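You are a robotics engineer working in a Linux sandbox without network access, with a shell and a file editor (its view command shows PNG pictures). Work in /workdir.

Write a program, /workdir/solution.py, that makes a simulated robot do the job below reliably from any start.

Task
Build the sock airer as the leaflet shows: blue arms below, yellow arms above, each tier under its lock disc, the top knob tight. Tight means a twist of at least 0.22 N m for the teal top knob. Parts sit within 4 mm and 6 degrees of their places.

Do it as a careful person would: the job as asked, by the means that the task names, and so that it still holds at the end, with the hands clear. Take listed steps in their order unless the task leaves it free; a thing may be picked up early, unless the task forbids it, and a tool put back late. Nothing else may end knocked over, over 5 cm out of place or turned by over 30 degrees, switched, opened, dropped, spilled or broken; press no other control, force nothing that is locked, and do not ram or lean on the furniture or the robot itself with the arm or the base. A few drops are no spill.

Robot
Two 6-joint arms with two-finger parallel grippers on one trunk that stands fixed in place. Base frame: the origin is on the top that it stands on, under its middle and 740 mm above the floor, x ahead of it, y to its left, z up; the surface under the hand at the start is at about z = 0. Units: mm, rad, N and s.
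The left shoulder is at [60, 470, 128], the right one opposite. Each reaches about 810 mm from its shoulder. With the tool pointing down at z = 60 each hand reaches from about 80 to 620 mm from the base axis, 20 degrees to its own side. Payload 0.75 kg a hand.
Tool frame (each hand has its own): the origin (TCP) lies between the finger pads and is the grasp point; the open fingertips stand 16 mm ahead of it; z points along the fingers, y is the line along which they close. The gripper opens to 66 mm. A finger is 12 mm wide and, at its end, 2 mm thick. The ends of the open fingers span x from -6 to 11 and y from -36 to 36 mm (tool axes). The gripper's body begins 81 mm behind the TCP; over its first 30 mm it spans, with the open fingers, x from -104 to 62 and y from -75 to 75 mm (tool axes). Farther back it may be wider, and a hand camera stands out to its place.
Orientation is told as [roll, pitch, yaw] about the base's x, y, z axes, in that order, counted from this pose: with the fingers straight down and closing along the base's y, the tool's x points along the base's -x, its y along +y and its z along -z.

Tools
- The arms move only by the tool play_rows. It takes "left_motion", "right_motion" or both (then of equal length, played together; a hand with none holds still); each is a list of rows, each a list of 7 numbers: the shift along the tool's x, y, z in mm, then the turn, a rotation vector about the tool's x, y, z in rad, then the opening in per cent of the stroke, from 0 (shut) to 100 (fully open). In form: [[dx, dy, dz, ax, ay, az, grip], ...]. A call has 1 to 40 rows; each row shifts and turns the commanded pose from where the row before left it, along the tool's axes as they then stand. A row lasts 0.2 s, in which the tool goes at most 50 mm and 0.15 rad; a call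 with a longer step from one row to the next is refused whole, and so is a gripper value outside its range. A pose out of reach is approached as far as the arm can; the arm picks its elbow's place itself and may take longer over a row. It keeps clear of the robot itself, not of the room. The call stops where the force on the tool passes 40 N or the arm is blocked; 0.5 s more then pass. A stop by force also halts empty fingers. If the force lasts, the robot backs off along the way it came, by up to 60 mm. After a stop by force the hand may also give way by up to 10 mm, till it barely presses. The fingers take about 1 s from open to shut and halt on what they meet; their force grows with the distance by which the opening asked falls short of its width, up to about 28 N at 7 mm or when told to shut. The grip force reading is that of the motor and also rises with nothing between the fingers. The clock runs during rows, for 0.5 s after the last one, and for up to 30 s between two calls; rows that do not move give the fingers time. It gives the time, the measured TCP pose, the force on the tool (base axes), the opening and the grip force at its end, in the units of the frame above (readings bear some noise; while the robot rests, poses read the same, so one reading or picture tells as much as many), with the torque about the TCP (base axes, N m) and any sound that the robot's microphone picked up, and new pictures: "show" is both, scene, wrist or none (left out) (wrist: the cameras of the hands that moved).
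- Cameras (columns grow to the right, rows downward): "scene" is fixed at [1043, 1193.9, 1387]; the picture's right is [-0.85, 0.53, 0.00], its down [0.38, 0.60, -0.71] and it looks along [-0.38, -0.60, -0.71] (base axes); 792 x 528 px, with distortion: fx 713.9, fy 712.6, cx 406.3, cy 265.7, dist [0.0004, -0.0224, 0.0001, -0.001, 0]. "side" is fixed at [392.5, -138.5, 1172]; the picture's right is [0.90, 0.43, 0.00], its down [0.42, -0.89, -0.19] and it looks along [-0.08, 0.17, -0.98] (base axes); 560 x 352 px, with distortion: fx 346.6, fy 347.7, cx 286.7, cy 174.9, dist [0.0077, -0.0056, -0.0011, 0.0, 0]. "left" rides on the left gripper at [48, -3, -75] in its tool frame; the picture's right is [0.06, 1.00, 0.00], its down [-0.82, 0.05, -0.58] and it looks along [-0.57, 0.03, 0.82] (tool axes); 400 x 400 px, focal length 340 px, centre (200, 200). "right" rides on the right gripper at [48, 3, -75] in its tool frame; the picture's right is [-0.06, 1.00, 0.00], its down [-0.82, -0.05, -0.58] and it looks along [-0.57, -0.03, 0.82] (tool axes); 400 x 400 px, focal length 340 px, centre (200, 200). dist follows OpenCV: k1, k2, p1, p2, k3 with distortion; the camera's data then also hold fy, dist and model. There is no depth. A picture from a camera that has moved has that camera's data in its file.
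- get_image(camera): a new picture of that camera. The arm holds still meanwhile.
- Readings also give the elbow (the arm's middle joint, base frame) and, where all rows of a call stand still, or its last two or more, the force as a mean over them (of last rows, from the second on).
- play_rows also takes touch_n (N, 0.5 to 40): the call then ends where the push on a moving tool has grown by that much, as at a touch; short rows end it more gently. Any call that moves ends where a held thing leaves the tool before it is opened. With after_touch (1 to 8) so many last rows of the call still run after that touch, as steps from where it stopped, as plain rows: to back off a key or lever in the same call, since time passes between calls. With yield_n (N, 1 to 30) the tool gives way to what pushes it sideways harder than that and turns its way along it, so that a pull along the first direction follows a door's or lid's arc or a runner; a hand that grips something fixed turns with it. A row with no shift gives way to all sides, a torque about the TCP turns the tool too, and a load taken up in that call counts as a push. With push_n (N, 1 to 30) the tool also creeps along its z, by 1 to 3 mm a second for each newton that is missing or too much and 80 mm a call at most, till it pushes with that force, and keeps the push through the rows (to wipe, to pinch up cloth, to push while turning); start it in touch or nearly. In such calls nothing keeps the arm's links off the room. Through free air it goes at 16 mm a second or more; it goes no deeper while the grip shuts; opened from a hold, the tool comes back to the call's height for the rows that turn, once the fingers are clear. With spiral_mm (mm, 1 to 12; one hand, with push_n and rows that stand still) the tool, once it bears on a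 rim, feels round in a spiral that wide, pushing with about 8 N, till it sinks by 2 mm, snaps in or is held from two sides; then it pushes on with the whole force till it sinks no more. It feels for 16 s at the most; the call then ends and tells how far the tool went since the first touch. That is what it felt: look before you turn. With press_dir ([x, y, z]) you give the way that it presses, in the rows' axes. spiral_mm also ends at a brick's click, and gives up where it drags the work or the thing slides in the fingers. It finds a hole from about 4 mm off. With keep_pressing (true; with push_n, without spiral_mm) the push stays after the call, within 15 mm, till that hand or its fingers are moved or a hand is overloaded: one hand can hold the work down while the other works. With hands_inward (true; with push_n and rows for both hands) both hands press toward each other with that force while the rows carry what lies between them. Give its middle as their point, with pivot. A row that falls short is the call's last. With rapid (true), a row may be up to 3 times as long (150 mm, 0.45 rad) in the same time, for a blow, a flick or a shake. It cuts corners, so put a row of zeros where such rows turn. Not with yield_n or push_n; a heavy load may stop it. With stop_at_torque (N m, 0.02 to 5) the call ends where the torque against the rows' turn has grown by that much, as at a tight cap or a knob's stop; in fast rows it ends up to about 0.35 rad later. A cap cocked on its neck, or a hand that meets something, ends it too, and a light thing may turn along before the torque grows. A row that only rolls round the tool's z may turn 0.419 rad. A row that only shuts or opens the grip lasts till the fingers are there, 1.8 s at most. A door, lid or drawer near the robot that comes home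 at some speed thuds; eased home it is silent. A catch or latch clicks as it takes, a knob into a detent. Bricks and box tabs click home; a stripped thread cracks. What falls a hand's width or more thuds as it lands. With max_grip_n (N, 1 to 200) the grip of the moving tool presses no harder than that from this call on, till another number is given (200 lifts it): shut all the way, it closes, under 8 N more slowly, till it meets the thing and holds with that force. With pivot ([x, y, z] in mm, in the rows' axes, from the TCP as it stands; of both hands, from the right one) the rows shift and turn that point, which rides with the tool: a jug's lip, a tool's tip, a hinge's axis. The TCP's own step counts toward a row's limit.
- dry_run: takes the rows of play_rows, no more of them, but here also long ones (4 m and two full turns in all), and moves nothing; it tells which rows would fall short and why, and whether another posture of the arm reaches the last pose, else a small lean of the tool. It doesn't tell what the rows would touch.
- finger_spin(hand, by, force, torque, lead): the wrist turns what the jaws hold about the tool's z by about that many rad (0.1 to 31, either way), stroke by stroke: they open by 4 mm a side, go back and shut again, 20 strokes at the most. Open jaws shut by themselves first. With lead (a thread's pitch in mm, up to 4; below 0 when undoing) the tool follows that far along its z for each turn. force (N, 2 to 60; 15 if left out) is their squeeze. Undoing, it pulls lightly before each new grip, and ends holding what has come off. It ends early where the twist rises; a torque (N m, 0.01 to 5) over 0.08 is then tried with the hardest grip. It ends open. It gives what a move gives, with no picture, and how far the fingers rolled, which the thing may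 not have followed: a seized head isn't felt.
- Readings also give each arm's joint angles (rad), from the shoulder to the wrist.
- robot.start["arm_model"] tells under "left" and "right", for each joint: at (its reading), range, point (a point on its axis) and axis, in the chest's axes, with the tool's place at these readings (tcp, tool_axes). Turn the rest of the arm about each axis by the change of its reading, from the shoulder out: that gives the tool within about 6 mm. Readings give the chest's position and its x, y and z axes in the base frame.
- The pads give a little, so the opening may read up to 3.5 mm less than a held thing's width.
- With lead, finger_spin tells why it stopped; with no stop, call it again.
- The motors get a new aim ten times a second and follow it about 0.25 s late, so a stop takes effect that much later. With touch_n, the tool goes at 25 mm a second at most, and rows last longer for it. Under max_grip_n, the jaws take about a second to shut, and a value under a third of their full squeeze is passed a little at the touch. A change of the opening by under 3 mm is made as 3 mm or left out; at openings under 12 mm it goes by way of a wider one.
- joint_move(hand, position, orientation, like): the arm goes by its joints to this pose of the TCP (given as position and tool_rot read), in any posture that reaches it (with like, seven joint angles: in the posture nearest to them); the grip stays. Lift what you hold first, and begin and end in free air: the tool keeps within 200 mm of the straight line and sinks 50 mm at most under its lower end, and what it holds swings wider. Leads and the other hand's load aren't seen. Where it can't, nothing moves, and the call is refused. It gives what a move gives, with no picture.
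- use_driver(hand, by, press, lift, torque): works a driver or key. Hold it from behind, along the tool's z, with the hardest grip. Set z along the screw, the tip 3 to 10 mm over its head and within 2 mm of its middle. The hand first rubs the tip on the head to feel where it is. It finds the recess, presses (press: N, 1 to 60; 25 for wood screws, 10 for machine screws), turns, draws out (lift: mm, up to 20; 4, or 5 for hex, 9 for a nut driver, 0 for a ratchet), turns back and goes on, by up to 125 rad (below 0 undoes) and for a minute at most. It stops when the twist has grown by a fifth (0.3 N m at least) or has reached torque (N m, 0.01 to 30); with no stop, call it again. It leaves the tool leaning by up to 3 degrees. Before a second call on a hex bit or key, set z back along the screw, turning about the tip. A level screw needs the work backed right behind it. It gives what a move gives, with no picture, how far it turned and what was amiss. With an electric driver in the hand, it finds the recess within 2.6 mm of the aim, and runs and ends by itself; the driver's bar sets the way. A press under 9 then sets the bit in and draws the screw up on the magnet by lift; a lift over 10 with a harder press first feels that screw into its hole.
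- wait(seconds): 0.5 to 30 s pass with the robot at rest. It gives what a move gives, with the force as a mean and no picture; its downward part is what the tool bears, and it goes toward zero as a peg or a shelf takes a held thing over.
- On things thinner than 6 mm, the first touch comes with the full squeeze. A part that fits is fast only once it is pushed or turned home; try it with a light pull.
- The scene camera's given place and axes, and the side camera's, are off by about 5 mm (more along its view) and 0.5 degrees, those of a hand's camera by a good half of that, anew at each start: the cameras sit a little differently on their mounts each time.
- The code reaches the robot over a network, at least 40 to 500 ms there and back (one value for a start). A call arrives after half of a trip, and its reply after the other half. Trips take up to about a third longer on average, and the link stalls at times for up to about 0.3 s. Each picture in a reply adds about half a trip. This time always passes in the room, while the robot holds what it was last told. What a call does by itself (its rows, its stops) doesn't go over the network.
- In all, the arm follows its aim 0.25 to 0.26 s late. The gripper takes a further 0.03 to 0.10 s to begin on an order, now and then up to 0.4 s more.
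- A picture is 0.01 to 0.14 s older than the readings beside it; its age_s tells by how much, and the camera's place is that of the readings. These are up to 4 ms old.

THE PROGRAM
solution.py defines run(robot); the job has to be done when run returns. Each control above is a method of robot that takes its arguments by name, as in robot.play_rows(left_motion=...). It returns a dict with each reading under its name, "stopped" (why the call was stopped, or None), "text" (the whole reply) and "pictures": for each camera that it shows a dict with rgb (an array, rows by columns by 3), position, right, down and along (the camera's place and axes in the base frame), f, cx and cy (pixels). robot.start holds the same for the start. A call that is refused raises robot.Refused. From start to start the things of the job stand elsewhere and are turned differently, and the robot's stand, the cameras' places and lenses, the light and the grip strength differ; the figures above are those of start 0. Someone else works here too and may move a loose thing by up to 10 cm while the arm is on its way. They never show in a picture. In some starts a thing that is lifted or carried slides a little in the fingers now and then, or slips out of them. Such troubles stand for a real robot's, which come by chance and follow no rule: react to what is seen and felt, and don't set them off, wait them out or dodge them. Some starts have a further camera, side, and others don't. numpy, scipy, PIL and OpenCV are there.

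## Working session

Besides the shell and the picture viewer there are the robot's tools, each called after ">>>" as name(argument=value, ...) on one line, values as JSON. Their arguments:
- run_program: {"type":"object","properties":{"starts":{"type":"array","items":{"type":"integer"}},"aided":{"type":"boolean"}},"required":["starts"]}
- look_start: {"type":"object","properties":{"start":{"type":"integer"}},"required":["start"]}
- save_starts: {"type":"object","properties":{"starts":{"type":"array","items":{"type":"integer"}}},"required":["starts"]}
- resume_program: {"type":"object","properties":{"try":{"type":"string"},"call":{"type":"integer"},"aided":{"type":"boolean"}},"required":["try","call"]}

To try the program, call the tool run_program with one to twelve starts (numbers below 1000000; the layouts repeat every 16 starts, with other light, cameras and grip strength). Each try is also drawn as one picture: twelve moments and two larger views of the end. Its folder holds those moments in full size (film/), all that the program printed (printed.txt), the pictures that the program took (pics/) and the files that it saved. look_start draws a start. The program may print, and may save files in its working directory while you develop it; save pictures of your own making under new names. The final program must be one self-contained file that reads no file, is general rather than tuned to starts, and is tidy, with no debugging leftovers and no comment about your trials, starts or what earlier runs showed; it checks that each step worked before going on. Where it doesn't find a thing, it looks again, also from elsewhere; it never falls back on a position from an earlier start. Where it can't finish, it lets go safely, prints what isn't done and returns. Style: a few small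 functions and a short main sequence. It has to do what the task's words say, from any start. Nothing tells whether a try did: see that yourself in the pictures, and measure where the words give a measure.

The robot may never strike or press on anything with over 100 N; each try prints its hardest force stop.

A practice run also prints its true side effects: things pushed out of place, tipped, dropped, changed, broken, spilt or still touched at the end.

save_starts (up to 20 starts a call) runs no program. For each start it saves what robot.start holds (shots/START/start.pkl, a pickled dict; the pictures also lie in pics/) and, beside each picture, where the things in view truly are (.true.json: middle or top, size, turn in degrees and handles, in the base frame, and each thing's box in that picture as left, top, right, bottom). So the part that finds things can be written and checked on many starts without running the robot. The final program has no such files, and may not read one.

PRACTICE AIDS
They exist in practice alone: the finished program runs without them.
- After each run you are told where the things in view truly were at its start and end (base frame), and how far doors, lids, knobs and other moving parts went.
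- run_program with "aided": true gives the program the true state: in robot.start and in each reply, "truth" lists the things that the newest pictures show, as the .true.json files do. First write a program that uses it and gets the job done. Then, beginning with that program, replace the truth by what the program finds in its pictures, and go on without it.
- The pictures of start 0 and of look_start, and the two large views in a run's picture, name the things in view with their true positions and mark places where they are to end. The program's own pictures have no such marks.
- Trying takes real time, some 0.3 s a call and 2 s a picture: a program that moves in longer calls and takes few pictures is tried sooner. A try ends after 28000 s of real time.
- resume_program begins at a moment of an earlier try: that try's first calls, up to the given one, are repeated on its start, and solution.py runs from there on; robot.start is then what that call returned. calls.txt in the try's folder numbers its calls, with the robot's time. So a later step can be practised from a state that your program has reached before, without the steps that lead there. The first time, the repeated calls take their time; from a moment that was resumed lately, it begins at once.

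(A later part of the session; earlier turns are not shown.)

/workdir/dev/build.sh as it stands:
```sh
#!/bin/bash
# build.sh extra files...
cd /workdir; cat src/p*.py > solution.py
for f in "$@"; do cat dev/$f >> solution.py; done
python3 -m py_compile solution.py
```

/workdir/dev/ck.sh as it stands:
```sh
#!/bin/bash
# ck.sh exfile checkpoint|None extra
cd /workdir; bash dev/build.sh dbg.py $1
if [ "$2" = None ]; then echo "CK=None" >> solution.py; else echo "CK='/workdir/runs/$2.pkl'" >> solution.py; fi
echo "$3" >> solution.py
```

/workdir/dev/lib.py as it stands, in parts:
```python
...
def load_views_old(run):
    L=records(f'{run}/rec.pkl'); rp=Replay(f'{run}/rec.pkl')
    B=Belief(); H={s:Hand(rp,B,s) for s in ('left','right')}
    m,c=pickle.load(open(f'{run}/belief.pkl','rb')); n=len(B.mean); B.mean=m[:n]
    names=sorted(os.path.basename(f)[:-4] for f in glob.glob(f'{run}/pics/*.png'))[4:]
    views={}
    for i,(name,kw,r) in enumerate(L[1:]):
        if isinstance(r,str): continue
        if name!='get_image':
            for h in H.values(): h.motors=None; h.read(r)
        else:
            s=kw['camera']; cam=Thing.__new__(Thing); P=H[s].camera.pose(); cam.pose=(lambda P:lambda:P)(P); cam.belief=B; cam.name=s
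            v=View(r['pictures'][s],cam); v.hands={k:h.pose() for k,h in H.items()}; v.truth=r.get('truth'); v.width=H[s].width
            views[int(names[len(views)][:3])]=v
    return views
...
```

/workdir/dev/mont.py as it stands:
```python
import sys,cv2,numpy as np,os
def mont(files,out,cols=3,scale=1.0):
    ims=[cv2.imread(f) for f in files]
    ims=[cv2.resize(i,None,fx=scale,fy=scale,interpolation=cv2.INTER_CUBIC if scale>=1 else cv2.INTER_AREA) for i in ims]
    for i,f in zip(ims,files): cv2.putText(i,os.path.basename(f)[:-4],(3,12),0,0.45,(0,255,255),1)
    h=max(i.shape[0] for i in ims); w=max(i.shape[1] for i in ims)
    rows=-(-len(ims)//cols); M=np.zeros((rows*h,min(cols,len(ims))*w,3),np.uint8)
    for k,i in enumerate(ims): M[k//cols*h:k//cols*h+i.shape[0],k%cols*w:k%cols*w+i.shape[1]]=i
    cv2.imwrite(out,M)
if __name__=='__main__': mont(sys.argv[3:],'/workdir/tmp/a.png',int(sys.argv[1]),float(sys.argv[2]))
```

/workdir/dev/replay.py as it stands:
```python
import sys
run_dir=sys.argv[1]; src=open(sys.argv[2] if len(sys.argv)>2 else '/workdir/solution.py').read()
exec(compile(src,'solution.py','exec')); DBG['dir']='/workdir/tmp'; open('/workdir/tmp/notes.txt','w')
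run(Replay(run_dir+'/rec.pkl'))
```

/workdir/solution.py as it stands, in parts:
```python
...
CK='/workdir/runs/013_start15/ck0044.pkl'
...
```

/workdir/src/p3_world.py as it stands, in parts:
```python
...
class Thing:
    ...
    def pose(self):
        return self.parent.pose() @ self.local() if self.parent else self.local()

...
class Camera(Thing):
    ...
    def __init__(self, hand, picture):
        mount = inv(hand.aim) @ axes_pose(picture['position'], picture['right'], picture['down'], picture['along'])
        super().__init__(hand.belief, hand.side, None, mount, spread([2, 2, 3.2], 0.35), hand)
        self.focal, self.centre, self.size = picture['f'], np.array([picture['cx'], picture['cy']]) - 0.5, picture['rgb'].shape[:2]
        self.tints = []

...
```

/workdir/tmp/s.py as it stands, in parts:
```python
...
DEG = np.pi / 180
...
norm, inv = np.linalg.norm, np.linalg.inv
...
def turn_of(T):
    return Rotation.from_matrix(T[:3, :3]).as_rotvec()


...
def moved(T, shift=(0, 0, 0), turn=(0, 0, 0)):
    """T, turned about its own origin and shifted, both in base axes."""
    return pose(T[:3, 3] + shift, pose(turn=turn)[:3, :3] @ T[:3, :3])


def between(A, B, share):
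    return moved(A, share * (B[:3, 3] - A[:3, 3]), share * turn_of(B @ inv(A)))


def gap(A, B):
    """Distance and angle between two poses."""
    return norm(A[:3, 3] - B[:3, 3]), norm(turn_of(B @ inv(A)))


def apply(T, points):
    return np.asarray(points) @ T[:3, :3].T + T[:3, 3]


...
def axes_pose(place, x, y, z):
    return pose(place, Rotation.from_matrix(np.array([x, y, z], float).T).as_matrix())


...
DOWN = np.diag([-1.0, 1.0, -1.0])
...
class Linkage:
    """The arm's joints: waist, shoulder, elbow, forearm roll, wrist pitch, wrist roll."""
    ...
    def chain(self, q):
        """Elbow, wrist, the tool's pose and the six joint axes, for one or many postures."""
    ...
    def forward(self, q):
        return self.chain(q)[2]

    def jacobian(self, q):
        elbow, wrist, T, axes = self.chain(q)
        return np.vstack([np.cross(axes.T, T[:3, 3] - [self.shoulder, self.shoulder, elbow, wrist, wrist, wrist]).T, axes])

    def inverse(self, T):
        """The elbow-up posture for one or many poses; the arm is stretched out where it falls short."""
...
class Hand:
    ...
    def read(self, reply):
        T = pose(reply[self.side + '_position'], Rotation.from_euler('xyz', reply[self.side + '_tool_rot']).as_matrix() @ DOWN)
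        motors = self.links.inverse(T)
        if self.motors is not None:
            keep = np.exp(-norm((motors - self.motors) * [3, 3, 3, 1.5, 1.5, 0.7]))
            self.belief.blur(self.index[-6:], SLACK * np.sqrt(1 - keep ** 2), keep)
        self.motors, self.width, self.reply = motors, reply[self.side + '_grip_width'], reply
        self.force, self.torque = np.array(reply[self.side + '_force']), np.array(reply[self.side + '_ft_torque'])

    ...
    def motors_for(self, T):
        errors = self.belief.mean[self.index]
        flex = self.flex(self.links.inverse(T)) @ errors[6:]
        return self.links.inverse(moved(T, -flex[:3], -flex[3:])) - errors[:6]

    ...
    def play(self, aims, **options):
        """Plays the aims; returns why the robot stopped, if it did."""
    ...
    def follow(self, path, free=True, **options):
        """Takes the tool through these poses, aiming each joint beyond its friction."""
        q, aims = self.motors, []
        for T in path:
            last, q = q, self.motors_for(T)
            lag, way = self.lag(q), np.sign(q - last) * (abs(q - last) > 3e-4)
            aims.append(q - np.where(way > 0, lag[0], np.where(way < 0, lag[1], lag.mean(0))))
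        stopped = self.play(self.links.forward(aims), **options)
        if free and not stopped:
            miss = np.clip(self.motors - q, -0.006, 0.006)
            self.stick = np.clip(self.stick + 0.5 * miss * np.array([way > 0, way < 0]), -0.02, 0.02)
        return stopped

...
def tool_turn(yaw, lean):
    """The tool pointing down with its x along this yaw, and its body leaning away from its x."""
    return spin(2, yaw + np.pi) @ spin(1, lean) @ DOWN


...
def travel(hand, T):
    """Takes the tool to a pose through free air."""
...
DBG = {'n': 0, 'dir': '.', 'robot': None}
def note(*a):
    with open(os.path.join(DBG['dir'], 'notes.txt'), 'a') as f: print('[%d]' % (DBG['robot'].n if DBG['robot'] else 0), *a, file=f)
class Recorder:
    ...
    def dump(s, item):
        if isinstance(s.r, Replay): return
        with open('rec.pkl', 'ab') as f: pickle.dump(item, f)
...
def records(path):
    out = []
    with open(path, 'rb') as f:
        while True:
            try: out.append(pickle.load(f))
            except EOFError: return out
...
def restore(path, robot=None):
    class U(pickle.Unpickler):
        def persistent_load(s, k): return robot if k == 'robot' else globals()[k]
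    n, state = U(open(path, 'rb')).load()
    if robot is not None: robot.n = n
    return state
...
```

```bash
cd /workdir && sed -n '1,200p' runs/014_start15/notes.txt | cut -c1-230
```

```text
[44] PLAN dish right 0.1430231419687462 [ 0.    5.04 27.3 ] 10.000000000000012 [-0.   -0.98  0.17]
[48] see right dish(0.99,75,3.1mm,0.3d)
[51] see right dish(1.00,69,0.2mm,0.2d)
[56] at grasp right t 224.8 [  49.84 -246.36   27.34] err [-0.62  0.23 -0.24] [-0.06  0.17 -0.08] F [ 0.8 -1.2 -2. ] T [ 0.09 -0.01  0.04] w 59.1
[57] shut right t 226.2 [  49.06 -245.97   27.74] err [-1.4   0.62  0.15] [ 0.04  0.11 -0.24] F [-0.7  0.4 -0.6] T [ 0.06 -0.06  0.04] w 41.1
[58] lifted right t 227.5 [  49.1  -246.41   71.06]  F [-0.1  0.3 -3.6] T [ 0.09  0.01 -0.02] w 41.1
[59] see right dish(0.94,55,0.1mm,0.4d)
[59] peek [0. 0. 8.] 1.0
[62] see right dish(0.98,54,0.0mm,0.1d)
[66] see right dish(0.99,54,0.0mm,0.0d)
[68] hover right t 240.4 [176.7   68.32  93.17] err [-0.08 -0.25  0.16] [-0.03 -0.01  0.09] F [ 1.   4.3 -1.3] T [-0.06  0.03 -0.01] w 41.1
[69] down 38 right t 241.7 [176.87  67.9   80.33] err [ 0.09 -0.67 -4.67] [-0.17  0.01  0.22] F [ 0.   1.4 -0.5] T [-0.1  -0.02  0.  ] w 41.1
[70] down 33 right t 242.5 [176.79  68.21  79.75] err [ 0.01 -0.36 -0.25] [-0.07  0.08  0.33] F [0.2 2.6 0.6] T [-0.05  0.01  0.06] w 41.1
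[71] down 3 right t 244.7 [177.65  68.81  57.99] err [0.87 0.24 7.98] [ 0.5  -0.16  0.22] F [ 0.4 -5.4 16.9] T [-0.21  0.24  0.09] w 41.1
[72] see right dish(0.46,54,0.1mm,0.0d)
[76] see right dish(0.97,73,4.5mm,0.6d)
[76] CHECKPOINT
[76]    truth [('teal drip', [184.0, 76.0, 37.0], -61.0, 0)]
[76] PLAN long left 0.017519422966034114 [  4.36   2.52 182.3 ] 10.000000000000012 [-0.85 -0.49  0.17]
[80] see left long(0.93,95,0.4mm,1.0d)
[84] see left long(0.79,95,0.4mm,0.0d)
[90] at grasp left t 272.3 [-16.84 226.23 198.07] err [ 0.29 -0.02 -0.16] [-0.06 -0.15  0.44] F [ 0.5 -0.6  1.2] T [-0.06  0.05 -0.02] w 30.9
[91] shut left t 273.7 [-16.45 226.84 196.85] err [ 0.68  0.6  -1.37] [ 0.2  -0.3   0.38] F [-0.7 -1.4  5.1] T [-0.01  0.01  0.04] w 13.2
[92] lifted left t 275.1 [-17.85 228.64 241.5 ]  F [ 0.1  0.9 -3. ] T [-0.06  0.04 -0.01] w 13.2
[93] see left long(0.82,65,2.3mm,0.7d)
[93] peek [  0. -30.   8.] 0.0
[96] see left long(0.70,65,0.1mm,0.2d) dish(0.92,72,2.1mm,3.6d)
[99] see left long(0.75,66,0.1mm,0.1d) dish(0.87,63,1.0mm,0.9d)
[100] hover left t 291.7 [177.12  75.37 246.39] err [0.16 0.15 0.1 ] [ 0.15 -0.04  0.01] F [ 1.7 -2.7  0.9] T [ 0.08  0.02 -0.02] w 13.2
[101] down 26 left t 292.9 [176.8   75.09 237.47] err [-0.16 -0.14 -0.82] [0.19 0.01 0.2 ] F [ 1.5 -4.3  1.4] T [ 0.08  0.02 -0.03] w 13.2
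[102] down 20 left t 293.9 [176.8   75.18 234.62] err [-0.16 -0.04  1.33] [0.05 0.03 0.07] F [ 1.4 -2.8  5.9] T [0.22 0.05 0.01] w 13.2
[103] down 3 left t 295.5 [174.96  74.56 234.02] err [-2.   -0.67 18.23] [-2.78 -0.36  0.37] F [ 0.3 -1.8 22.4] T [0.18 0.27 0.05] w 13.5
[104] see left !long(0.35,66,0.0mm,0.0d) dish(1.00,52,0.8mm,0.3d)
[108] see left long(0.71,109,0.6mm,8.6d) dish(0.96,94,0.9mm,5.1d)
[108] CHECKPOINT
[108]    truth [('long aire', [184.0, 75.0, 129.0], 32.0, 0), ('long blue', [453.0, -289.0, 33.0], 90.0, 0), ('long blue', [409.0, -290.0, 33.0], 90.0, 0), ('long blue', [365.0, -290.0, 33.0], 90.0, 0), ('long blue', [321.0, -290.
[108] PLAN hub right 0.1980952579080043 [-6.69 -1.79 22.25] 19.999999999999993 [0.91 0.24 0.34]
[112] see right hub(0.54,150,2.5mm,0.1d)
[118] see right hub(0.52,150,0.6mm,0.1d)
[120] at grasp right t 320.6 [ 291.88 -115.23   22.57] err [ 0.23  0.54 -0.19] [0.11 0.15 0.1 ] F [0.1 0.5 1.2] T [-0.07  0.02 -0.05] w 66.0
[121] shut right t 322.3 [ 292.23 -115.22   21.84] err [ 0.58  0.55 -0.92] [ 0.32 -0.17  0.33] F [-0.7  1.9  4.7] T [-0.19  0.02 -0.02] w 56.4
[122] lifted right t 323.7 [ 291.25 -115.72   64.78]  F [-0.1 -0.4 -4. ] T [ 0.08 -0.02  0.07] w 56.4
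[123] see right !hub(0.43,131,0.0mm,0.0d)
[123] peek [-15.  45.   8.] 0.0
[127] see right hub(0.47,131,0.9mm,0.8d) long(0.88,35,0.5mm,0.3d)
[130] see right hub(0.45,131,0.0mm,0.1d)
[136] hover right t 344.8 [176.08  63.33 244.  ] err [ 0.2  -0.57 -2.47] [-0.17  0.03  0.11] F [1.2 6.4 0.8] T [0.   0.   0.04] w 56.4
[137] down 70 right t 345.8 [175.87  62.56 241.36] err [ 0.   -1.34  2.89] [ 0.27 -0.03 -0.3 ] F [2.9 7.3 4.5] T [-0.04  0.04  0.03] w 56.4
[138] down 65 right t 347.0 [175.94  64.3  241.22] err [0.07 0.4  7.76] [ 1.05 -0.17 -0.17] F [ 0.9  4.3 12.4] T [-0.05  0.01  0.04] w 56.4
[139] see right !hub(0.44,131,0.0mm,0.0d)
[143] see right hub(0.97,138,3.1mm,2.6d) long(0.63,46,3.0mm,1.1d)
[143] CHECKPOINT
[143]    truth [('white hub', [183.0, 75.0, 161.0], 33.0, 0), ('white hub', [356.0, 82.0, 12.0], -85.0, 0)]
[143] PLAN blue right 1.4097598034298846 [14.71  0.   16.8 ] 19.999999999999993 [-0.94  0.   -0.34]
[147] see right blue(0.99,89,2.7mm,0.2d)
[151] see right blue(0.79,139,1.2mm,0.2d)
[159] at grasp right t 373.2 [ 309.71 -348.42   66.87] err [-0.36  0.4   0.12] [ 0.11  0.14 -0.41] F [1.8 0.2 1.2] T [-0.05  0.09  0.07] w 27.0
[160] shut right t 374.6 [ 309.61 -348.51   66.68] err [-0.46  0.31 -0.08] [ 0.11  0.25 -0.49] F [-0.3 -0.2  0.4] T [ 0.1   0.   -0.02] w 9.0
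[161] lifted right t 376.0 [ 310.5  -348.86  110.48]  F [ 0.1  0.  -2.7] T [ 0.04 -0.08 -0.03] w 9.0
[162] see right blue(0.89,138,0.7mm,0.3d)
[162] peek [ 30. -45.   8.] 0.0714285714285714
[166] see right blue(0.80,137,0.0mm,0.1d) hub(0.75,113,0.5mm,0.6d) long(0.49,35,0.8mm,0.4d)
[170] see right blue(0.75,84,0.0mm,0.0d) hub(0.77,28,0.7mm,0.1d) long(0.50,34,0.7mm,0.2d)
[176] hover right t 393.9 [171.53 103.06 209.1 ] err [-0.11 -0.43 -2.54] [-0.46  0.05  0.14] F [ 0.   1.6 -1.9] T [ 0.03 -0.07 -0.04] w 9.0
[177] down 16 right t 394.9 [171.79 103.48 204.95] err [ 0.15 -0.01  1.31] [-0.04 -0.05  0.13] F [2.3 9.6 2.4] T [-0.09 -0.05 -0.03] w 9.0
[178] down 11 right t 395.9 [171.42 103.29 200.53] err [-0.22 -0.2   1.89] [-0.04 -0.03  0.07] F [1.7 8.9 2.9] T [-0.07  0.03 -0.02] w 9.0
[179] down 3 right t 397.1 [171.62 104.11 192.8 ] err [-0.02  0.62  2.16] [0.25 0.01 0.05] F [2.6 7.7 2.1] T [-0.08 -0.02  0.02] w 9.0
[180] down 0 right t 398.1 [171.93 103.42 191.77] err [ 0.29 -0.07  4.13] [ 0.33 -0.19  0.16] F [1.9 6.1 0.5] T [-0.01  0.04 -0.02] w 9.0
[181] down -4 right t 399.3 [171.83 104.93 189.6 ] err [0.18 1.43 5.96] [ 0.84 -0.25 -0.13] F [1.4 4.3 8. ] T [-0.32 -0.05  0.03] w 9.0
[182] see right blue(0.49,61,0.0mm,0.1d) hub(0.52,59,1.5mm,0.0d) long(0.88,31,1.5mm,0.3d)
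[186] see right blue(0.83,79,3.8mm,2.7d) !long(0.34,24,3.4mm,0.4d)
[186] CHECKPOINT
[186]    truth [('long blue', [453.0, -289.0, 33.0], 90.0, 0), ('long blue', [409.0, -290.0, 33.0], 90.0, 0), ('long blue', [365.0, -290.0, 33.0], 90.0, 0), ('long blue', [179.0, 162.0, 153.0], 93.0, 5), ('long blue', [277.0, -290
[186] PLAN blue right 1.881993372203147 [ 7.4   0.   13.39] 29.99999999999999 [ 0.87 -0.    0.5 ]
[190] see right blue(0.91,61,0.8mm,0.6d)
[192] see right blue(0.96,53,0.3mm,0.0d)
[195] at grasp right t 418.5 [ 397.17 -356.41   63.31] err [ 0.01 -0.08  0.14] [-0.12 -0.03 -0.44] F [ 0.8 -0.2  1.4] T [-0.01  0.05  0.09] w 27.0
[196] shut right t 419.9 [ 397.19 -356.52   62.82] err [ 0.03 -0.19 -0.35] [-0.06 -0.15 -0.28] F [-0.1 -0.9  4. ] T [0.02 0.05 0.03] w 9.0
[197] lifted right t 421.3 [ 397.63 -356.33  108.59]  F [ 0.6 -0.5 -2.1] T [ 0.01 -0.04 -0.05] w 9.0
[198] see right blue(1.00,34,0.3mm,0.1d)
[198] peek [-60.  45.   8.] 0.0
[201] see right blue(0.88,34,0.1mm,0.0d) hub(0.67,116,2.3mm,0.2d) long(0.71,38,2.2mm,0.2d)
[208] see right blue(0.76,25,0.0mm,0.0d)
[214] hover right t 438.9 [154.22  80.06 215.61] err [ 4.26 -2.25  7.29] [ 0.17  0.   -1.21] F [ 2.8 -9.6 14.4] T [-0.13 -0.18 -0.07] w 8.7
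[215] down 16 right t 440.6 [153.71  76.58 214.54] err [ 3.75 -5.73 14.23] [ 0.54 -0.61 -0.9 ] F [ 4.3 -3.6  8.6] T [-0.02 -0.05 -0.09] w 8.7
[216] see right blue(0.79,34,0.0mm,0.0d) !long(0.16,23,0.0mm,0.0d)
[217]    >> ['heard: thud']
[220] see right !blue(0.39,76,2.2mm,0.2d) hub(0.75,106,2.3mm,0.2d) long(0.50,54,2.3mm,0.2d)
[220] CHECKPOINT
[220]    truth [('long blue', [453.0, -289.0, 33.0], 90.0, 0), ('long blue', [110.0, 128.0, 39.0], -122.0, 88), ('long blue', [365.0, -290.0, 33.0], 90.0, 0), ('long blue', [179.0, 161.0, 153.0], 92.0, 4), ('long blue', [277.0, -2
```

View /workdir/runs/014_start15/film.png

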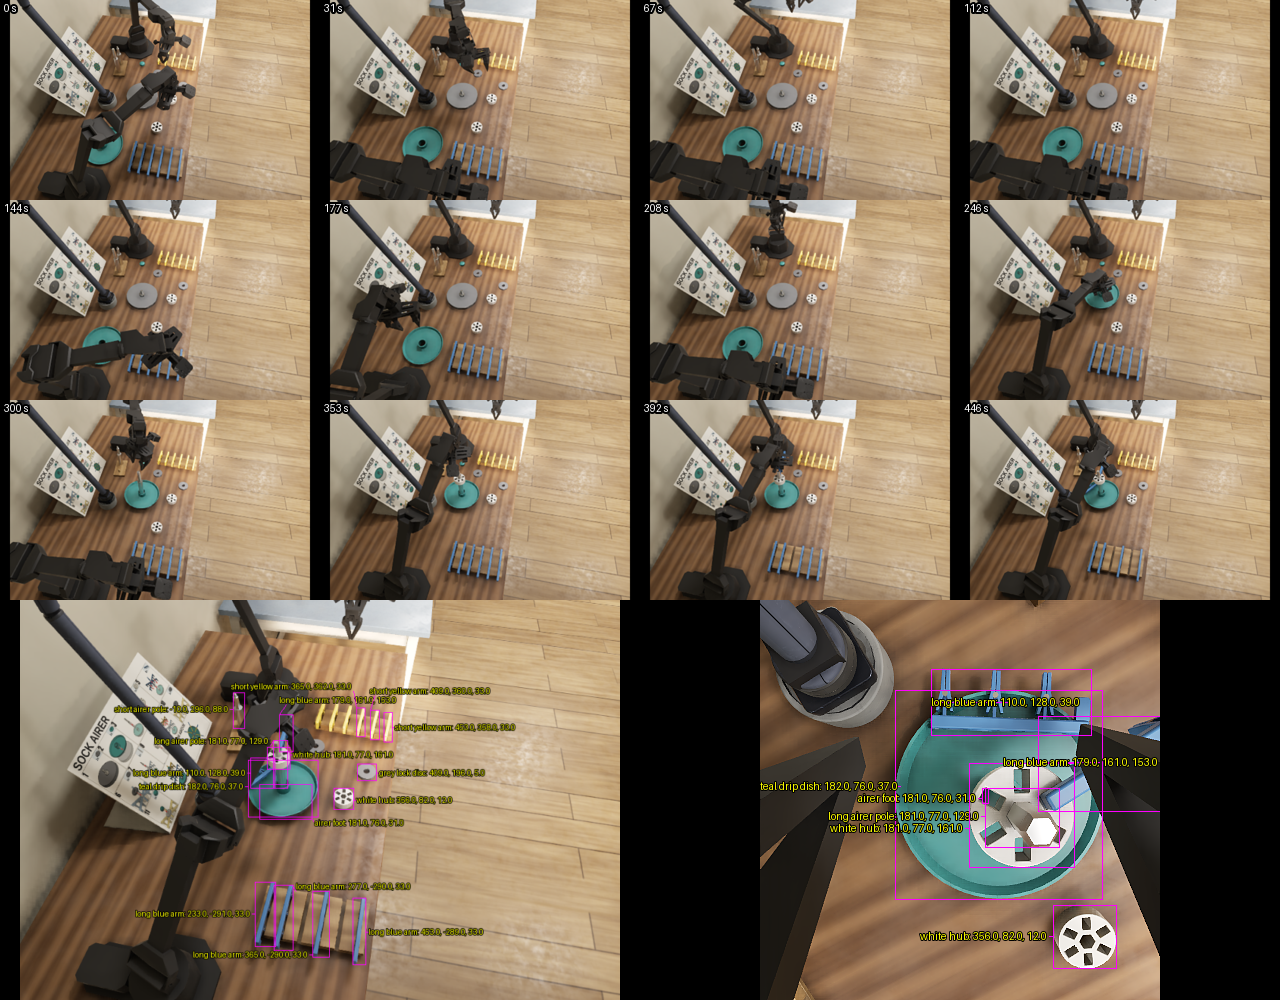

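```bash
cd /workdir/runs/014_start15 && python3 ../../dev/mont.py 3 0.6 v0118_right.jpg v0127_right.jpg v0096_left.jpg v0166_right.jpg v0170_right.jpg v0208_right.jpg
```

```text
(no output)
```

View /workdir/tmp/a.png

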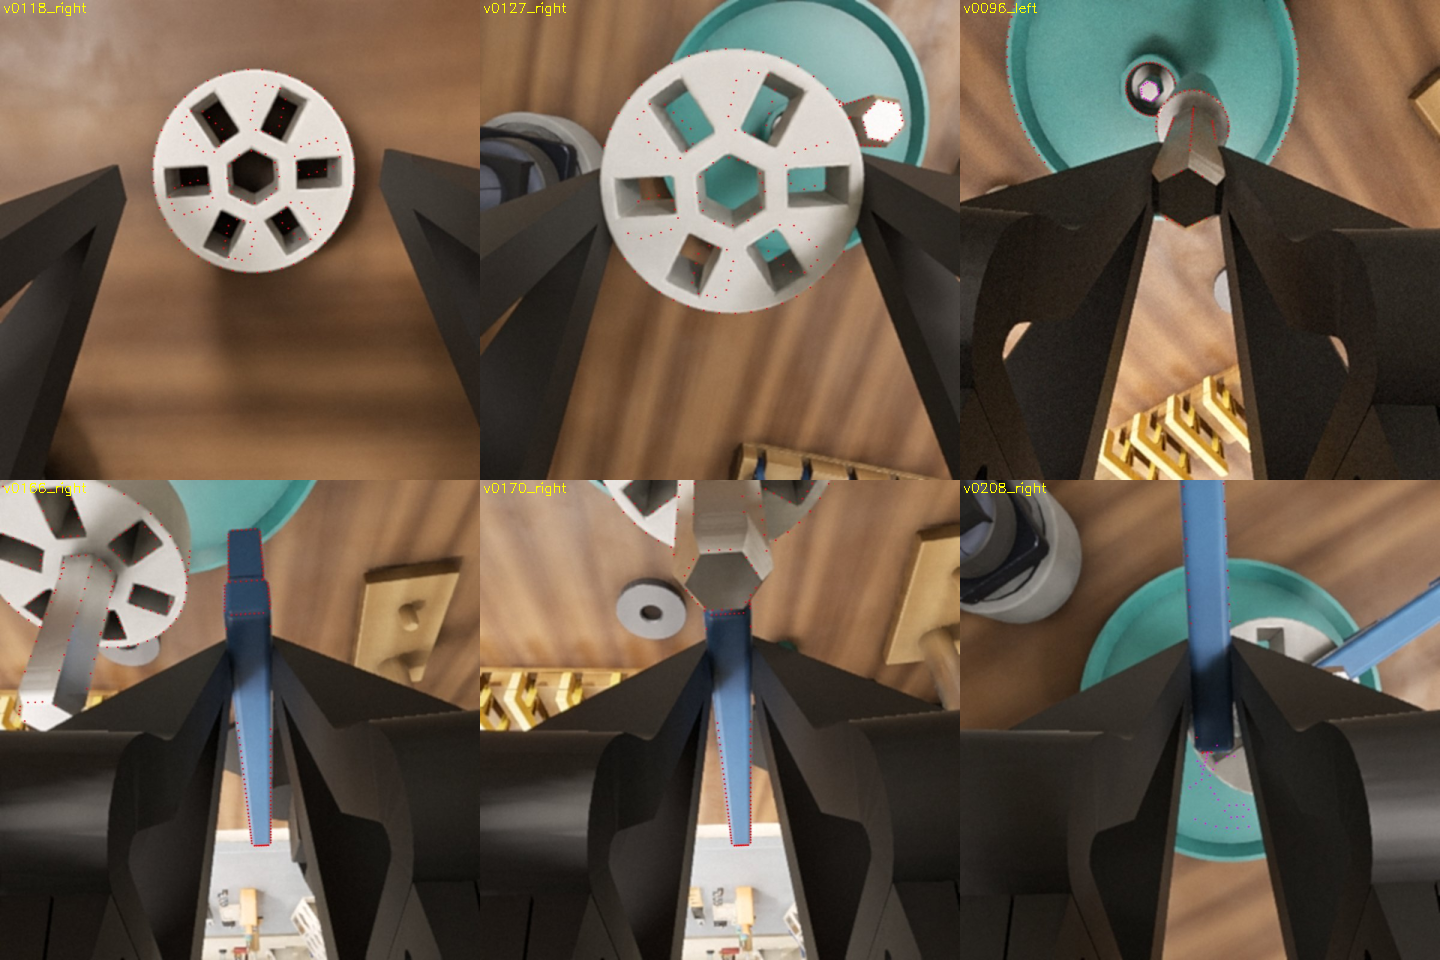

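```bash
cd /workdir && python3 - <<'E'
s=open('solution.py').read()
s=s.replace("""        stopped = self.play(self.links.forward(aims), **options)
""","""        m0=self.motors; stopped = self.play(self.links.forward(aims), **options)
        LOG.append((DBG['robot'].n,self.side,free,bool(self.held),m0,q,aims[-1],self.motors,way,self.stick.copy(),self.force))
""")+"\nLOG=[]\nimport atexit; atexit.register(lambda: pickle.dump(LOG,open('/workdir/tmp/log.pkl','wb')))\n"
open('tmp/s.py','w').write(s)
E
python3 dev/replay.py runs/014_start15 tmp/s.py; python3 - <<'E'
import pickle,numpy as np
np.set_printoptions(precision=1,suppress=True,linewidth=220,formatter={'float':lambda x:'%5.1f'%np.clip(x,-99,99)})
for n,side,free,held,m0,q,aim,m,way,stick,F in pickle.load(open('/workdir/tmp/log.pkl','rb')):
    if 50<n<72 or 124<n<139 or 163<n<182: print(n,side[0],'F' if free else '-','H' if held else '-','want',(q-m0)*1e3,'lag',(m-aim)*1e3,'miss',(m-q)*1e3)
E
```

```text
52 r F - want [ -1.7   2.1  -3.9  -0.2   7.5  -4.0] lag [  7.0   4.7  12.1  -1.8  -0.8   7.2] miss [  2.1   3.8  -3.6  -0.6   2.9  -0.7]
53 r F - want [ -2.0  66.5  43.3   0.4 -99.0   1.1] lag [  2.4   0.1  -3.1  -0.5   6.9   3.7] miss [ -3.5  -2.7  -3.7   0.7   4.8   6.5]
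54 r F - want [  3.5   2.0   4.5  -0.5  -5.6  -6.7] lag [ -6.1   3.2  -4.8   3.6   8.7   1.3] miss [ -4.9   1.7  -3.5   0.2   4.3  -6.3]
55 r F - want [  4.9  -1.8   3.6  -0.2  -4.3   6.2] lag [ -5.2  13.5   1.4  -1.6   2.4  -6.9] miss [ -1.5   1.1   4.5  -0.5  -4.2  -7.1]
56 r F - want [  1.5  -1.2  -4.4   0.5   4.1   7.1] lag [ -4.3  15.0  12.8  -2.0  -2.3  -4.0] miss [  0.1   2.1  -1.1   3.8  -0.1  -1.2]
58 r F H want [ -0.3 -99.0 -68.0  -0.2  99.0   0.0] lag [  0.3  17.3  16.9  -0.6  -7.2   1.1] miss [  0.4   3.4   3.6  -0.4  -4.9   0.5]
60 r F H want [-99.0  99.0 -99.0 -99.0  99.0  99.0] lag [  4.5   2.9  23.1  -0.2  -4.5  -2.4] miss [  0.4   0.6   8.0  -3.8   0.2   1.0]
61 r F H want [-30.9  99.0 -99.0  99.0  40.0  99.0] lag [  4.4   8.8  18.3  -7.2   1.4  -3.6] miss [  0.0   6.2   0.2  -3.3   6.0  -0.7]
63 r F H want [  0.3  -5.7   2.2   2.5  -8.8   0.6] lag [ -3.4  36.6  -4.1  -2.9   8.2  -1.3] miss [  1.0   7.4  -3.3   2.7   3.6   1.9]
64 r F H want [ -1.0  -7.4   3.3  -2.7  -3.6  -1.9] lag [  5.6  36.0   0.1  -3.0   6.3   4.8] miss [  1.2   3.8   2.5  -4.7  -0.0   0.3]
65 r F H want [ -1.2  -3.8  -2.5   4.7   0.0  -0.3] lag [  4.2  39.5   9.1  -4.3   5.2  -0.3] miss [ -0.8   5.4  -9.1  -0.1   2.8  -1.5]
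67 r F H want [  0.9  -1.9  29.4   0.6 -26.5  -1.8] lag [ -1.0  37.2  -5.5  -3.7  10.1   3.2] miss [  2.9   0.4  -4.3   0.6   3.8  -1.5]
68 r F H want [ -2.9  -0.4   4.3  -0.6  -3.8   1.5] lag [  4.7  36.4  -2.7  -0.8   8.6  -3.8] miss [  0.1  -0.6   0.7  -0.1   0.4  -1.5]
69 r - H want [ -0.1   4.8  18.4   0.9 -23.6  -1.8] lag [  0.7   8.8   6.8  -3.8  -1.1  -1.8] miss [ -0.4   3.2   9.8   0.2  -9.5  -5.7]
70 r - H want [  0.4  -0.2   1.5   0.3  -4.7   3.7] lag [ -3.2  22.0  -3.4  -2.3  10.4  -9.6] miss [ -0.8   0.8  -0.4   1.7   2.0  -6.6]
71 r - H want [  0.7  23.1  58.3   1.8 -83.0  -5.4] lag [ -0.3  -6.6  -7.0  -2.4  15.9  -0.4] miss [ -1.4 -12.2  -4.0  -0.1   7.5  -4.3]
125 r F H want [ 99.0 -62.4 -99.0  99.0  99.0  99.0] lag [  2.5  17.5  21.1  -5.5  -5.3  -0.6] miss [ -0.3  -0.4   5.0  -1.6  -1.8   2.6]
126 r F H want [ 60.9  99.0 -99.0  99.0 -58.7  99.0] lag [ -0.6   5.0  19.2  -5.2  -0.8  -1.9] miss [  0.4  -1.5   0.6  -0.6  -7.6   0.0]
128 r F H want [-65.9  99.0 -99.0  18.3  99.0 -51.4] lag [  3.1  -4.7  38.5  -8.8 -14.6   2.7] miss [ -3.4 -10.5  19.6  -3.8 -10.1  -3.4]
129 r F H want [  3.2   7.0 -12.8   4.1   6.2   2.7] lag [  0.8   2.2  18.9  -7.1  -3.0  -0.8] miss [  1.6  -0.5  -3.0  -0.2   4.4   1.1]
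131 r F H want [ -1.8 -13.4  54.5   0.6 -40.3 -10.1] lag [  5.1  33.6   8.3  -5.3   0.7   5.4] miss [  0.2   0.4  11.7   1.6  -3.0   1.0]
132 r F H want [ -0.3  -0.6 -11.2  -1.6   2.7  -1.1] lag [  2.2  31.3   5.6   1.8   9.0   0.5] miss [ -0.3  -2.1 -14.8   1.1  14.2  -4.4]
133 r F H want [  0.3   2.0  15.0  -1.1 -14.3   4.4] lag [  0.8   9.0   1.2  -5.7   3.9   2.7] miss [  0.7   6.5   1.6  -7.0   1.7   4.1]
134 r F H want [ -0.8  -6.5  -1.5   7.0  -1.8  -4.1] lag [  4.7  35.7  23.2  -2.7  -2.0  -0.9] miss [ -0.3   3.3   5.8   3.4  -5.1  -3.6]
135 r F H want [  0.3  -3.3  -5.8  -3.4   5.1   3.6] lag [  1.7  37.7   9.9  -0.8   4.3  -3.0] miss [ -0.9   3.6 -10.4   1.0   6.6  -3.7]
136 r F H want [  0.9  -3.7  10.4  -1.0  -6.6   3.7] lag [ -0.4  32.7  13.7  -0.8  -6.3  -5.2] miss [ -0.8  -3.2  13.3   0.5  -6.8  -4.1]
137 r - H want [  0.7  -9.1  35.1  -0.2 -28.7  -2.9] lag [ -0.4  24.4  11.4  -3.3  -6.3   5.2] miss [ -0.4  -9.9   8.0  -0.6  -3.8   4.3]
138 r - H want [  0.4   3.4  20.1   0.9 -17.4  -8.5] lag [  2.0  -3.6  -3.4  -1.1  -5.7   3.3] miss [ -0.4  -9.1  -6.8   1.7  -3.2   2.4]
164 r F H want [ 99.0  99.0 -99.0 -99.0  99.0  99.0] lag [ -3.6  11.6   3.7   0.7   9.8  -0.3] miss [  1.8  10.8  -9.6   2.8  12.0   3.4]
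165 r F H want [ 18.4  99.0 -62.7 -64.5 -99.0  99.0] lag [ -2.2   0.3  20.9  -2.6   3.2  -4.4] miss [  2.3  -3.5  10.6  -2.0  -0.5  -2.5]
167 r F H want [-71.8  99.0 -99.0  19.6  99.0 -49.4] lag [ -1.5   0.1  29.3  -2.8  -2.4   0.1] miss [ -4.1  -1.9  16.0   4.6  -3.2   0.0]
168 r F H want [  3.8  -0.7 -10.0  -3.5  -1.2  -0.3] lag [ -3.8  37.2  -7.0   1.8  16.1  -2.3] miss [ -0.4   4.5 -23.3   3.4  12.7  -2.4]
169 r F H want [  0.4  -4.6  23.4  -3.4 -12.8   2.4] lag [ -1.7  33.4   6.5  -2.8   0.7  -3.9] miss [  1.8  -1.6   8.0  -2.8  -5.8  -0.7]
171 r F H want [ -2.4 -21.2  61.9   3.6 -40.6  -6.8] lag [  3.1  39.6  -0.8 -10.4   6.1   6.6] miss [  2.6   5.5  -2.2  -5.3   2.6   7.7]
172 r F H want [ -2.5  -5.1   1.6   5.3  -2.4  -7.5] lag [  1.8  41.7  -0.9  -2.9   9.7  -0.6] miss [  0.0   4.8  -1.2   4.9   4.8  -2.5]
173 r F H want [  0.0  -4.8   1.2  -4.9  -4.8   2.5] lag [ -0.2  41.0   0.3   3.6   9.3  -5.6] miss [  0.2   1.7   0.6   5.0   2.0  -2.1]
174 r F H want [ -0.2  -1.7  -0.6  -5.0  -2.0   2.1] lag [ -0.2  39.0   3.9  -0.4  11.2   1.8] miss [  0.2  -1.2  -9.4  -1.6   2.9   6.4]
175 r F H want [ -0.2   1.2   9.3   1.6  -2.9  -6.4] lag [ -0.3   4.1   7.1  -6.4  -1.7   2.8] miss [  0.1   3.0   7.1  -1.0 -11.4   2.2]
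176 r F H want [ -0.1  -2.9  -7.2   1.0  11.5  -2.1] lag [ -0.3  43.8   9.3  -6.2   3.9  -0.2] miss [  0.1   4.3  -1.0  -0.3   4.7  -1.9]
177 r - H want [ -0.2 -18.0  53.1   0.7 -42.9  -2.2] lag [ -0.5  44.9  -7.4  -6.3  14.4  -1.0] miss [ -0.1   3.2 -10.4  -0.3   7.7  -1.8]
178 r - H want [  0.1 -10.0  39.6   0.6 -30.0  -0.6] lag [  0.1  43.4  -6.7  -3.5  15.1  -0.2] miss [  0.5   1.7  -9.7  -0.7   8.4   0.2]
179 r - H want [ -0.5 -10.7  52.7   1.3 -42.2  -3.9] lag [ -0.6  42.5  -4.7  -4.5   9.3   0.2] miss [ -0.1   0.8  -7.8   1.5   2.6  -0.5]
180 r - H want [  0.2  -3.5  22.6  -1.3 -14.7  -0.7] lag [ -0.6  38.1  -3.3  -0.3  10.3  -2.2] miss [ -0.2  -3.6  -6.3  -0.7   3.6  -3.0]
181 r - H want [  0.2   0.3  25.6   1.1 -19.4   1.2] lag [  0.5  17.6  -5.5  -7.7   4.1   1.2] miss [  0.9  -4.6  -8.6  -1.7  -2.6   2.8]
```

```bash
cd /workdir && cat > tmp/a1.py <<'E'
exec(open('/workdir/dev/lib.py').read())
L=records('runs/014_start15/rec.pkl'); st=records('runs/013_start15/rec.pkl')[0][2]
lk={s:Linkage(st,s) for s in ('left','right')}
D=pickle.load(open('tmp/log.pkl','rb')); R={i+45:r for i,(n,k,r) in enumerate(L[1:])}
rows=[]
for n,side,free,held,m0,q,aim,m,way,stick,F in D:
    r=R[n]; W=np.r_[r[side+'_force'],np.array(r[side+'_ft_torque'])*1000]
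    tau=lk[side].jacobian(m).T@W/1000
    e,w,T,ax=lk[side].chain(m); sh=lk[side].shoulder
    g=[np.cross(ax[:,j],p-o)[2] if j<=k else 0 for j,o in [(0,sh)] for p,k in [(e,1)]]
    G=np.array([[np.cross(ax[:,j],p-o)[2]*(j<=k) for p,k in ((e,1),(w,2),(T[:3,3],5),(w+100*T[:3,0],5))] for j,o in enumerate((sh,sh,e,w,w,w))])/1000
    ja=np.array(r[side+'_joint angles'])[[0,1,3,4,5,6]]
    rows.append((n,side,held,free,(m-aim)*1e3,tau,G,way,(q-m0)*1e3,(m-ja)*1e3,(m-m0)*1e3))
rows=[r for r in rows if r[1]=='right' and r[3] and r[0]<200]
print('ik-ja',np.std([r[9] for r in rows],0),np.mean([r[9] for r in rows],0))
for j in range(6):
    A=np.array([np.r_[r[5][j],1,r[6][j]] for r in rows]); b=np.array([r[4][j] for r in rows])
    c=np.linalg.lstsq(A,b,rcond=1e-4)[0]; print(j,c,'res',np.std(b-A@c).round(2),'raw',b.std().round(2))
    for sg in (1,-1):
        for lo,hi in ((0,3),(3,15),(15,1e4)):
            t=[r[5][j] for r in rows if r[7][j]==sg and lo<r[10][j]*sg<=hi]
            if t: print('      dir',sg,'moved',lo,hi,len(t),'tau %.2f sd %.2f'%(np.mean(t),np.std(t)))
E
python3 tmp/a1.py
```

```text
ik-ja [0.74 1.85 3.6  1.18 2.2  1.11] [-0.17  0.52 -1.27  0.26  0.89  0.71]
0 [1.22 0.66 0.   0.   0.   0.  ] res 3.64 raw 3.65
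      dir 1 moved 0 3 9 tau -0.10 sd 0.16
      dir 1 moved 3 15 8 tau -0.15 sd 0.08
      dir 1 moved 15 10000.0 7 tau 0.04 sd 0.23
      dir -1 moved 0 3 10 tau 0.03 sd 0.15
      dir -1 moved 3 15 6 tau 0.09 sd 0.10
      dir -1 moved 15 10000.0 8 tau -0.01 sd 0.29
1 [   5.03  -32.4   109.01 -165.97   -7.22   18.92] res 12.6 raw 15.24
      dir 1 moved 0 3 5 tau -0.25 sd 0.19
      dir 1 moved 3 15 9 tau -0.14 sd 0.39
      dir 1 moved 15 10000.0 19 tau 0.12 sd 0.59
      dir -1 moved 0 3 9 tau 0.21 sd 0.45
      dir -1 moved 3 15 8 tau 0.16 sd 0.44
      dir -1 moved 15 10000.0 11 tau 0.46 sd 0.62
2 [  8.4   11.04   0.   127.45 -86.36 -18.01] res 9.15 raw 12.54
      dir 1 moved 0 3 4 tau -0.74 sd 0.51
      dir 1 moved 3 15 10 tau -0.76 sd 0.38
      dir 1 moved 15 10000.0 21 tau -0.69 sd 0.55
      dir -1 moved 0 3 2 tau 1.00 sd 0.14
      dir -1 moved 3 15 9 tau 0.60 sd 0.41
      dir -1 moved 15 10000.0 20 tau 1.02 sd 0.49
3 [  2.95  -3.2    0.     0.   -42.79   2.28] res 3.34 raw 3.76
      dir 1 moved 0 3 12 tau -0.01 sd 0.09
      dir 1 moved 3 15 11 tau -0.04 sd 0.07
      dir 1 moved 15 10000.0 12 tau -0.02 sd 0.17
      dir -1 moved 0 3 9 tau -0.00 sd 0.09
      dir -1 moved 3 15 7 tau -0.04 sd 0.11
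      dir -1 moved 15 10000.0 9 tau -0.01 sd 0.11
4 [-3.19  0.96  0.    0.   -9.76 22.5 ] res 6.1 raw 6.64
      dir 1 moved 0 3 4 tau 0.29 sd 0.21
      dir 1 moved 3 15 6 tau 0.11 sd 0.51
      dir 1 moved 15 10000.0 18 tau 0.36 sd 0.66
      dir -1 moved 0 3 6 tau -0.22 sd 0.66
      dir -1 moved 3 15 13 tau -0.48 sd 0.50
      dir -1 moved 15 10000.0 19 tau -0.29 sd 0.76
5 [ 10.05   0.05   0.     0.    -0.   -32.56] res 4.68 raw 4.69
      dir 1 moved 0 3 5 tau -0.01 sd 0.02
      dir 1 moved 3 15 9 tau 0.01 sd 0.03
      dir 1 moved 15 10000.0 16 tau 0.01 sd 0.02
      dir -1 moved 0 3 4 tau 0.00 sd 0.03
      dir -1 moved 3 15 14 tau 0.01 sd 0.03
      dir -1 moved 15 10000.0 11 tau -0.02 sd 0.02
```

```bash
cd /workdir && cat > tmp/a2.py <<'E'
exec(open('/workdir/dev/lib.py').read())
for run in ('013_start15','014_start15'):
    L=records(f'runs/{run}/rec.pkl')
    print([k for k in L[[n for n,_,_ in L].index('get_image')][2]])
    out=[]
    for i in range(2,len(L)):
        n,k,r=L[i]
        if n=='get_image':
            s=k['camera']; p=L[i-1][2]; pic=r['pictures'][s]
            T=pose(p[s+'_position'], Rotation.from_euler('xyz', p[s+'_tool_rot']).as_matrix() @ DOWN)
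            c=apply(T,[48,-3 if s=='left' else 3,-75]); out.append('%.1f'%norm(c-pic['position']))
    print(' '.join(out))
print(L[3][2]['text'])
E
python3 tmp/a2.py
```

```text
['stopped', 'text', 'taken', 'truth', 'pictures']
1.4 1.7 1.5 1.5 1.6 1.6 1.0 1.1 1.0 0.6 1.2 1.0 1.0 0.6 0.6 1.5 0.6 0.7
['stopped', 'text', 'taken', 'truth', 'pictures']
0.5 0.7 0.6 0.9 1.1 0.9 1.1 1.6 1.9 2.3 1.7 1.4 1.7 1.7 1.3 1.2 1.2 0.9 1.4 1.4 0.9 0.6 0.5 0.6 0.6 0.6 0.4 0.7 1.0 1.3 1.0 0.7 0.6 0.9 0.6
time_s: 218.2
left_position: [317.4, 475.0, 296.6]
left_tool_rot: [0.049, -0.018, 0.028]
left_force: [-2.1, -0.6, -2.7]
left_ft_torque: [0.02, -0.04, 0.0]
left_grip_width: 66.0
left_finger_force: 0.0
left_joint angles: [0.017, -0.323, 0.0, 1.677, -0.051, 1.773, 0.037]
left_elbow: [21.1, 471.0, 430.9]
right_position: [64.2, -236.7, 86.7]
right_tool_rot: [-0.054, 0.15, 1.632]
right_force: [0.7, -0.1, 1.3]
right_ft_torque: [-0.05, -0.05, 0.03]
right_grip_width: 66.0
right_finger_force: 0.0
right_joint angles: [1.602, -0.188, 0.0, 2.283, -0.063, 1.197, -0.007]
right_elbow: [59.9, -468.0, 434.1]
right joints allow a turn about the tool's z of: [2.967, -2.967]
chest position: [-0.1, -0.0, 127.9]
chest axes: [[1.0, 0.0, 0.0], [0.0, 1.0, 0.0], [0.0, 0.0, 1.0]]
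```

```bash
cd /workdir && cat > tmp/a2.py <<'E'
exec(open('/workdir/dev/lib.py').read())
st=records('runs/013_start15/rec.pkl')[0][2]
def TT(p,s): return pose(p[s+'_position'], Rotation.from_euler('xyz', p[s+'_tool_rot']).as_matrix() @ DOWN)
def CC(p): return axes_pose(p['position'],p['right'],p['down'],p['along'])
M={s:inv(TT(st,s))@CC(st['pictures'][s]) for s in ('left','right')}
for run in ('013_start15','014_start15'):
    L=records(f'runs/{run}/rec.pkl'); out=[]
    for i in range(2,len(L)):
        n,k,r=L[i]
        if n=='get_image':
            s=k['camera']; g=gap(TT(L[i-1][2],s)@M[s],CC(r['pictures'][s])); out.append('%.1f/%.2f'%(g[0],g[1]/DEG)); last=r
    print(' '.join(out))
print(last['text'],{k:v for k,v in last['pictures']['right'].items() if k!='rgb'}, M['right'])
E
python3 tmp/a2.py
```

```text
0.7/0.16 1.4/0.10 0.8/0.16 0.9/0.13 0.5/0.07 1.2/0.11 1.0/0.06 1.4/0.12 0.9/0.14 0.6/0.09 1.0/0.02 1.3/0.17 1.5/0.21 0.3/0.06 0.1/0.09 0.0/0.07 1.1/0.16 1.3/0.13
1.0/0.10 1.3/0.17 1.0/0.14 0.7/0.08 0.7/0.10 0.6/0.12 0.7/0.06 1.0/0.08 1.6/0.11 1.4/0.14 0.7/0.13 0.5/0.12 0.5/0.18 0.5/0.15 1.6/0.15 1.6/0.14 1.5/0.10 0.7/0.07 1.2/0.13 1.1/0.12 0.5/0.10 1.2/0.12 1.2/0.10 1.1/0.09 1.2/0.14 1.0/0.21 0.9/0.05 1.2/0.17 0.6/0.03 1.3/0.14 0.9/0.12 0.4/0.07 0.2/0.12 0.6/0.08 0.2/0.07
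taken {'position': array([136.6,  75. , 349.7]), 'right': array([0.51, 0.86, 0.01]), 'down': array([ 0.85, -0.5 ,  0.13]), 'along': array([ 0.12, -0.06, -0.99]), 'f': 340.5, 'cx': 200.0, 'cy': 200.0, 'age_s': 0.106} [[ -0.06  -0.82  -0.57  48.14]
 [  1.    -0.05  -0.03   2.39]
 [ -0.    -0.58   0.82 -75.26]
 [  0.     0.     0.     1.  ]]
```

```bash
cd /workdir && cat > dev/ex11.py <<'E'
def run(robot):
    robot=Recorder(robot); B,hands,parts=restore(CK,robot); h=hands[1]; LOG=[]
    def watch(tag,T,n=3):
        out=[(h.pose()[:3,3]-T[:3,3]).round(1)]
        for _ in range(n): h.read(robot.wait(seconds=0.5)); out.append((h.pose()[:3,3]-T[:3,3]).round(1))
        note(tag,*out,(turn_of(h.pose()@inv(T))/DEG).round(1))
    rng=np.random.default_rng(1)
    for P,lean in (((180,70,240),20),((300,-120,120),0)):
        T0=pose(P,tool_turn(np.pi/2,lean*DEG)); travel(h,T0); watch('travel',T0,5)
        for rows in (1,4,8):
            for k in range(8):
                T=moved(T0,rng.normal(size=3)*(8 if k%2==0 else 1.2)) if k%2==0 else moved(T,rng.normal(size=3)*1.2)
                h.stick*=0; start=h.pose(); m0=h.motors
                sh=np.sin(np.linspace(0,np.pi/2,rows+1)[1:])
                h.follow([between(start,T,s) for s in sh],free=False); m1=h.motors
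                watch('rows %d k %d'%(rows,k),T,2)
                q=h.motors_for(T); aim=h.links.inverse(h.aim)
                note('        want',((q-m0)*1e3).round(0),'lag',((m1-aim)*1e3).round(0),'later',((h.motors-aim)*1e3).round(0))
E
bash dev/ck.sh ex11.py 013_start15/ck0044
```

```text
(no output)
```

>>> resume_program(try="013_start15", call=44)

```text
start 15: the program ran to its end; ended at 408 s after 157 calls; force stops 0; side effects: none; picture: runs/015_start15/film.png
truly, at the start (base frame, mm): airer foot middle [184.0, 75.0, 31.0], turned 93.0 degrees; teal drip dish middle [62.0, -250.0, 15.0], turned 86.0 degrees; long airer pole middle [-2.0, 226.0, 111.0], turned 97.0 degrees; white hub middle [309.0, -110.0, 12.0], turned -90.0 degrees; long blue arm middle [453.0, -289.0, 33.0], turned 90.0 degrees; long blue arm middle [409.0, -290.0, 33.0], turned 90.0 degrees; long blue arm middle [365.0, -290.0, 33.0], turned 90.0 degrees; long blue arm middle [321.0, -290.0, 33.0], turned 90.0 degrees; long blue arm middle [277.0, -290.0, 33.0], turned 90.0 degrees; long blue arm middle [233.0, -291.0, 33.0], turned 90.0 degrees; grey lock disc middle [409.0, 196.0, 5.0], turned -140.0 degrees; short airer pole middle [-10.0, 295.0, 88.0], turned 97.0 degrees; white hub middle [356.0, 82.0, 12.0], turned -85.0 degrees; short yellow arm middle [453.0, 358.0, 33.0], turned 87.0 degrees; short yellow arm middle [409.0, 360.0, 33.0], turned 87.0 degrees; short yellow arm middle [365.0, 362.0, 33.0], turned 87.0 degrees
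truly, at the end (base frame, mm): airer foot middle [184.0, 75.0, 31.0], turned 93.0 degrees; teal drip dish middle [62.0, -250.0, 15.0], turned 86.0 degrees; long airer pole middle [-2.0, 226.0, 111.0], turned 97.0 degrees; white hub middle [309.0, -110.0, 12.0], turned -90.0 degrees; long blue arm middle [453.0, -289.0, 33.0], turned 90.0 degrees; long blue arm middle [409.0, -290.0, 33.0], turned 90.0 degrees; long blue arm middle [365.0, -290.0, 33.0], turned 90.0 degrees; long blue arm middle [321.0, -290.0, 33.0], turned 90.0 degrees; long blue arm middle [277.0, -290.0, 33.0], turned 90.0 degrees; long blue arm middle [233.0, -291.0, 33.0], turned 90.0 degrees; grey lock disc middle [409.0, 196.0, 5.0], turned -140.0 degrees; short airer pole middle [-10.0, 295.0, 88.0], turned 97.0 degrees; white hub middle [356.0, 82.0, 12.0], turned -85.0 degrees; short yellow arm middle [453.0, 358.0, 33.0], turned 87.0 degrees; short yellow arm middle [409.0, 360.0, 33.0], turned 87.0 degrees; short yellow arm middle [365.0, 362.0, 33.0], turned 87.0 degrees
```

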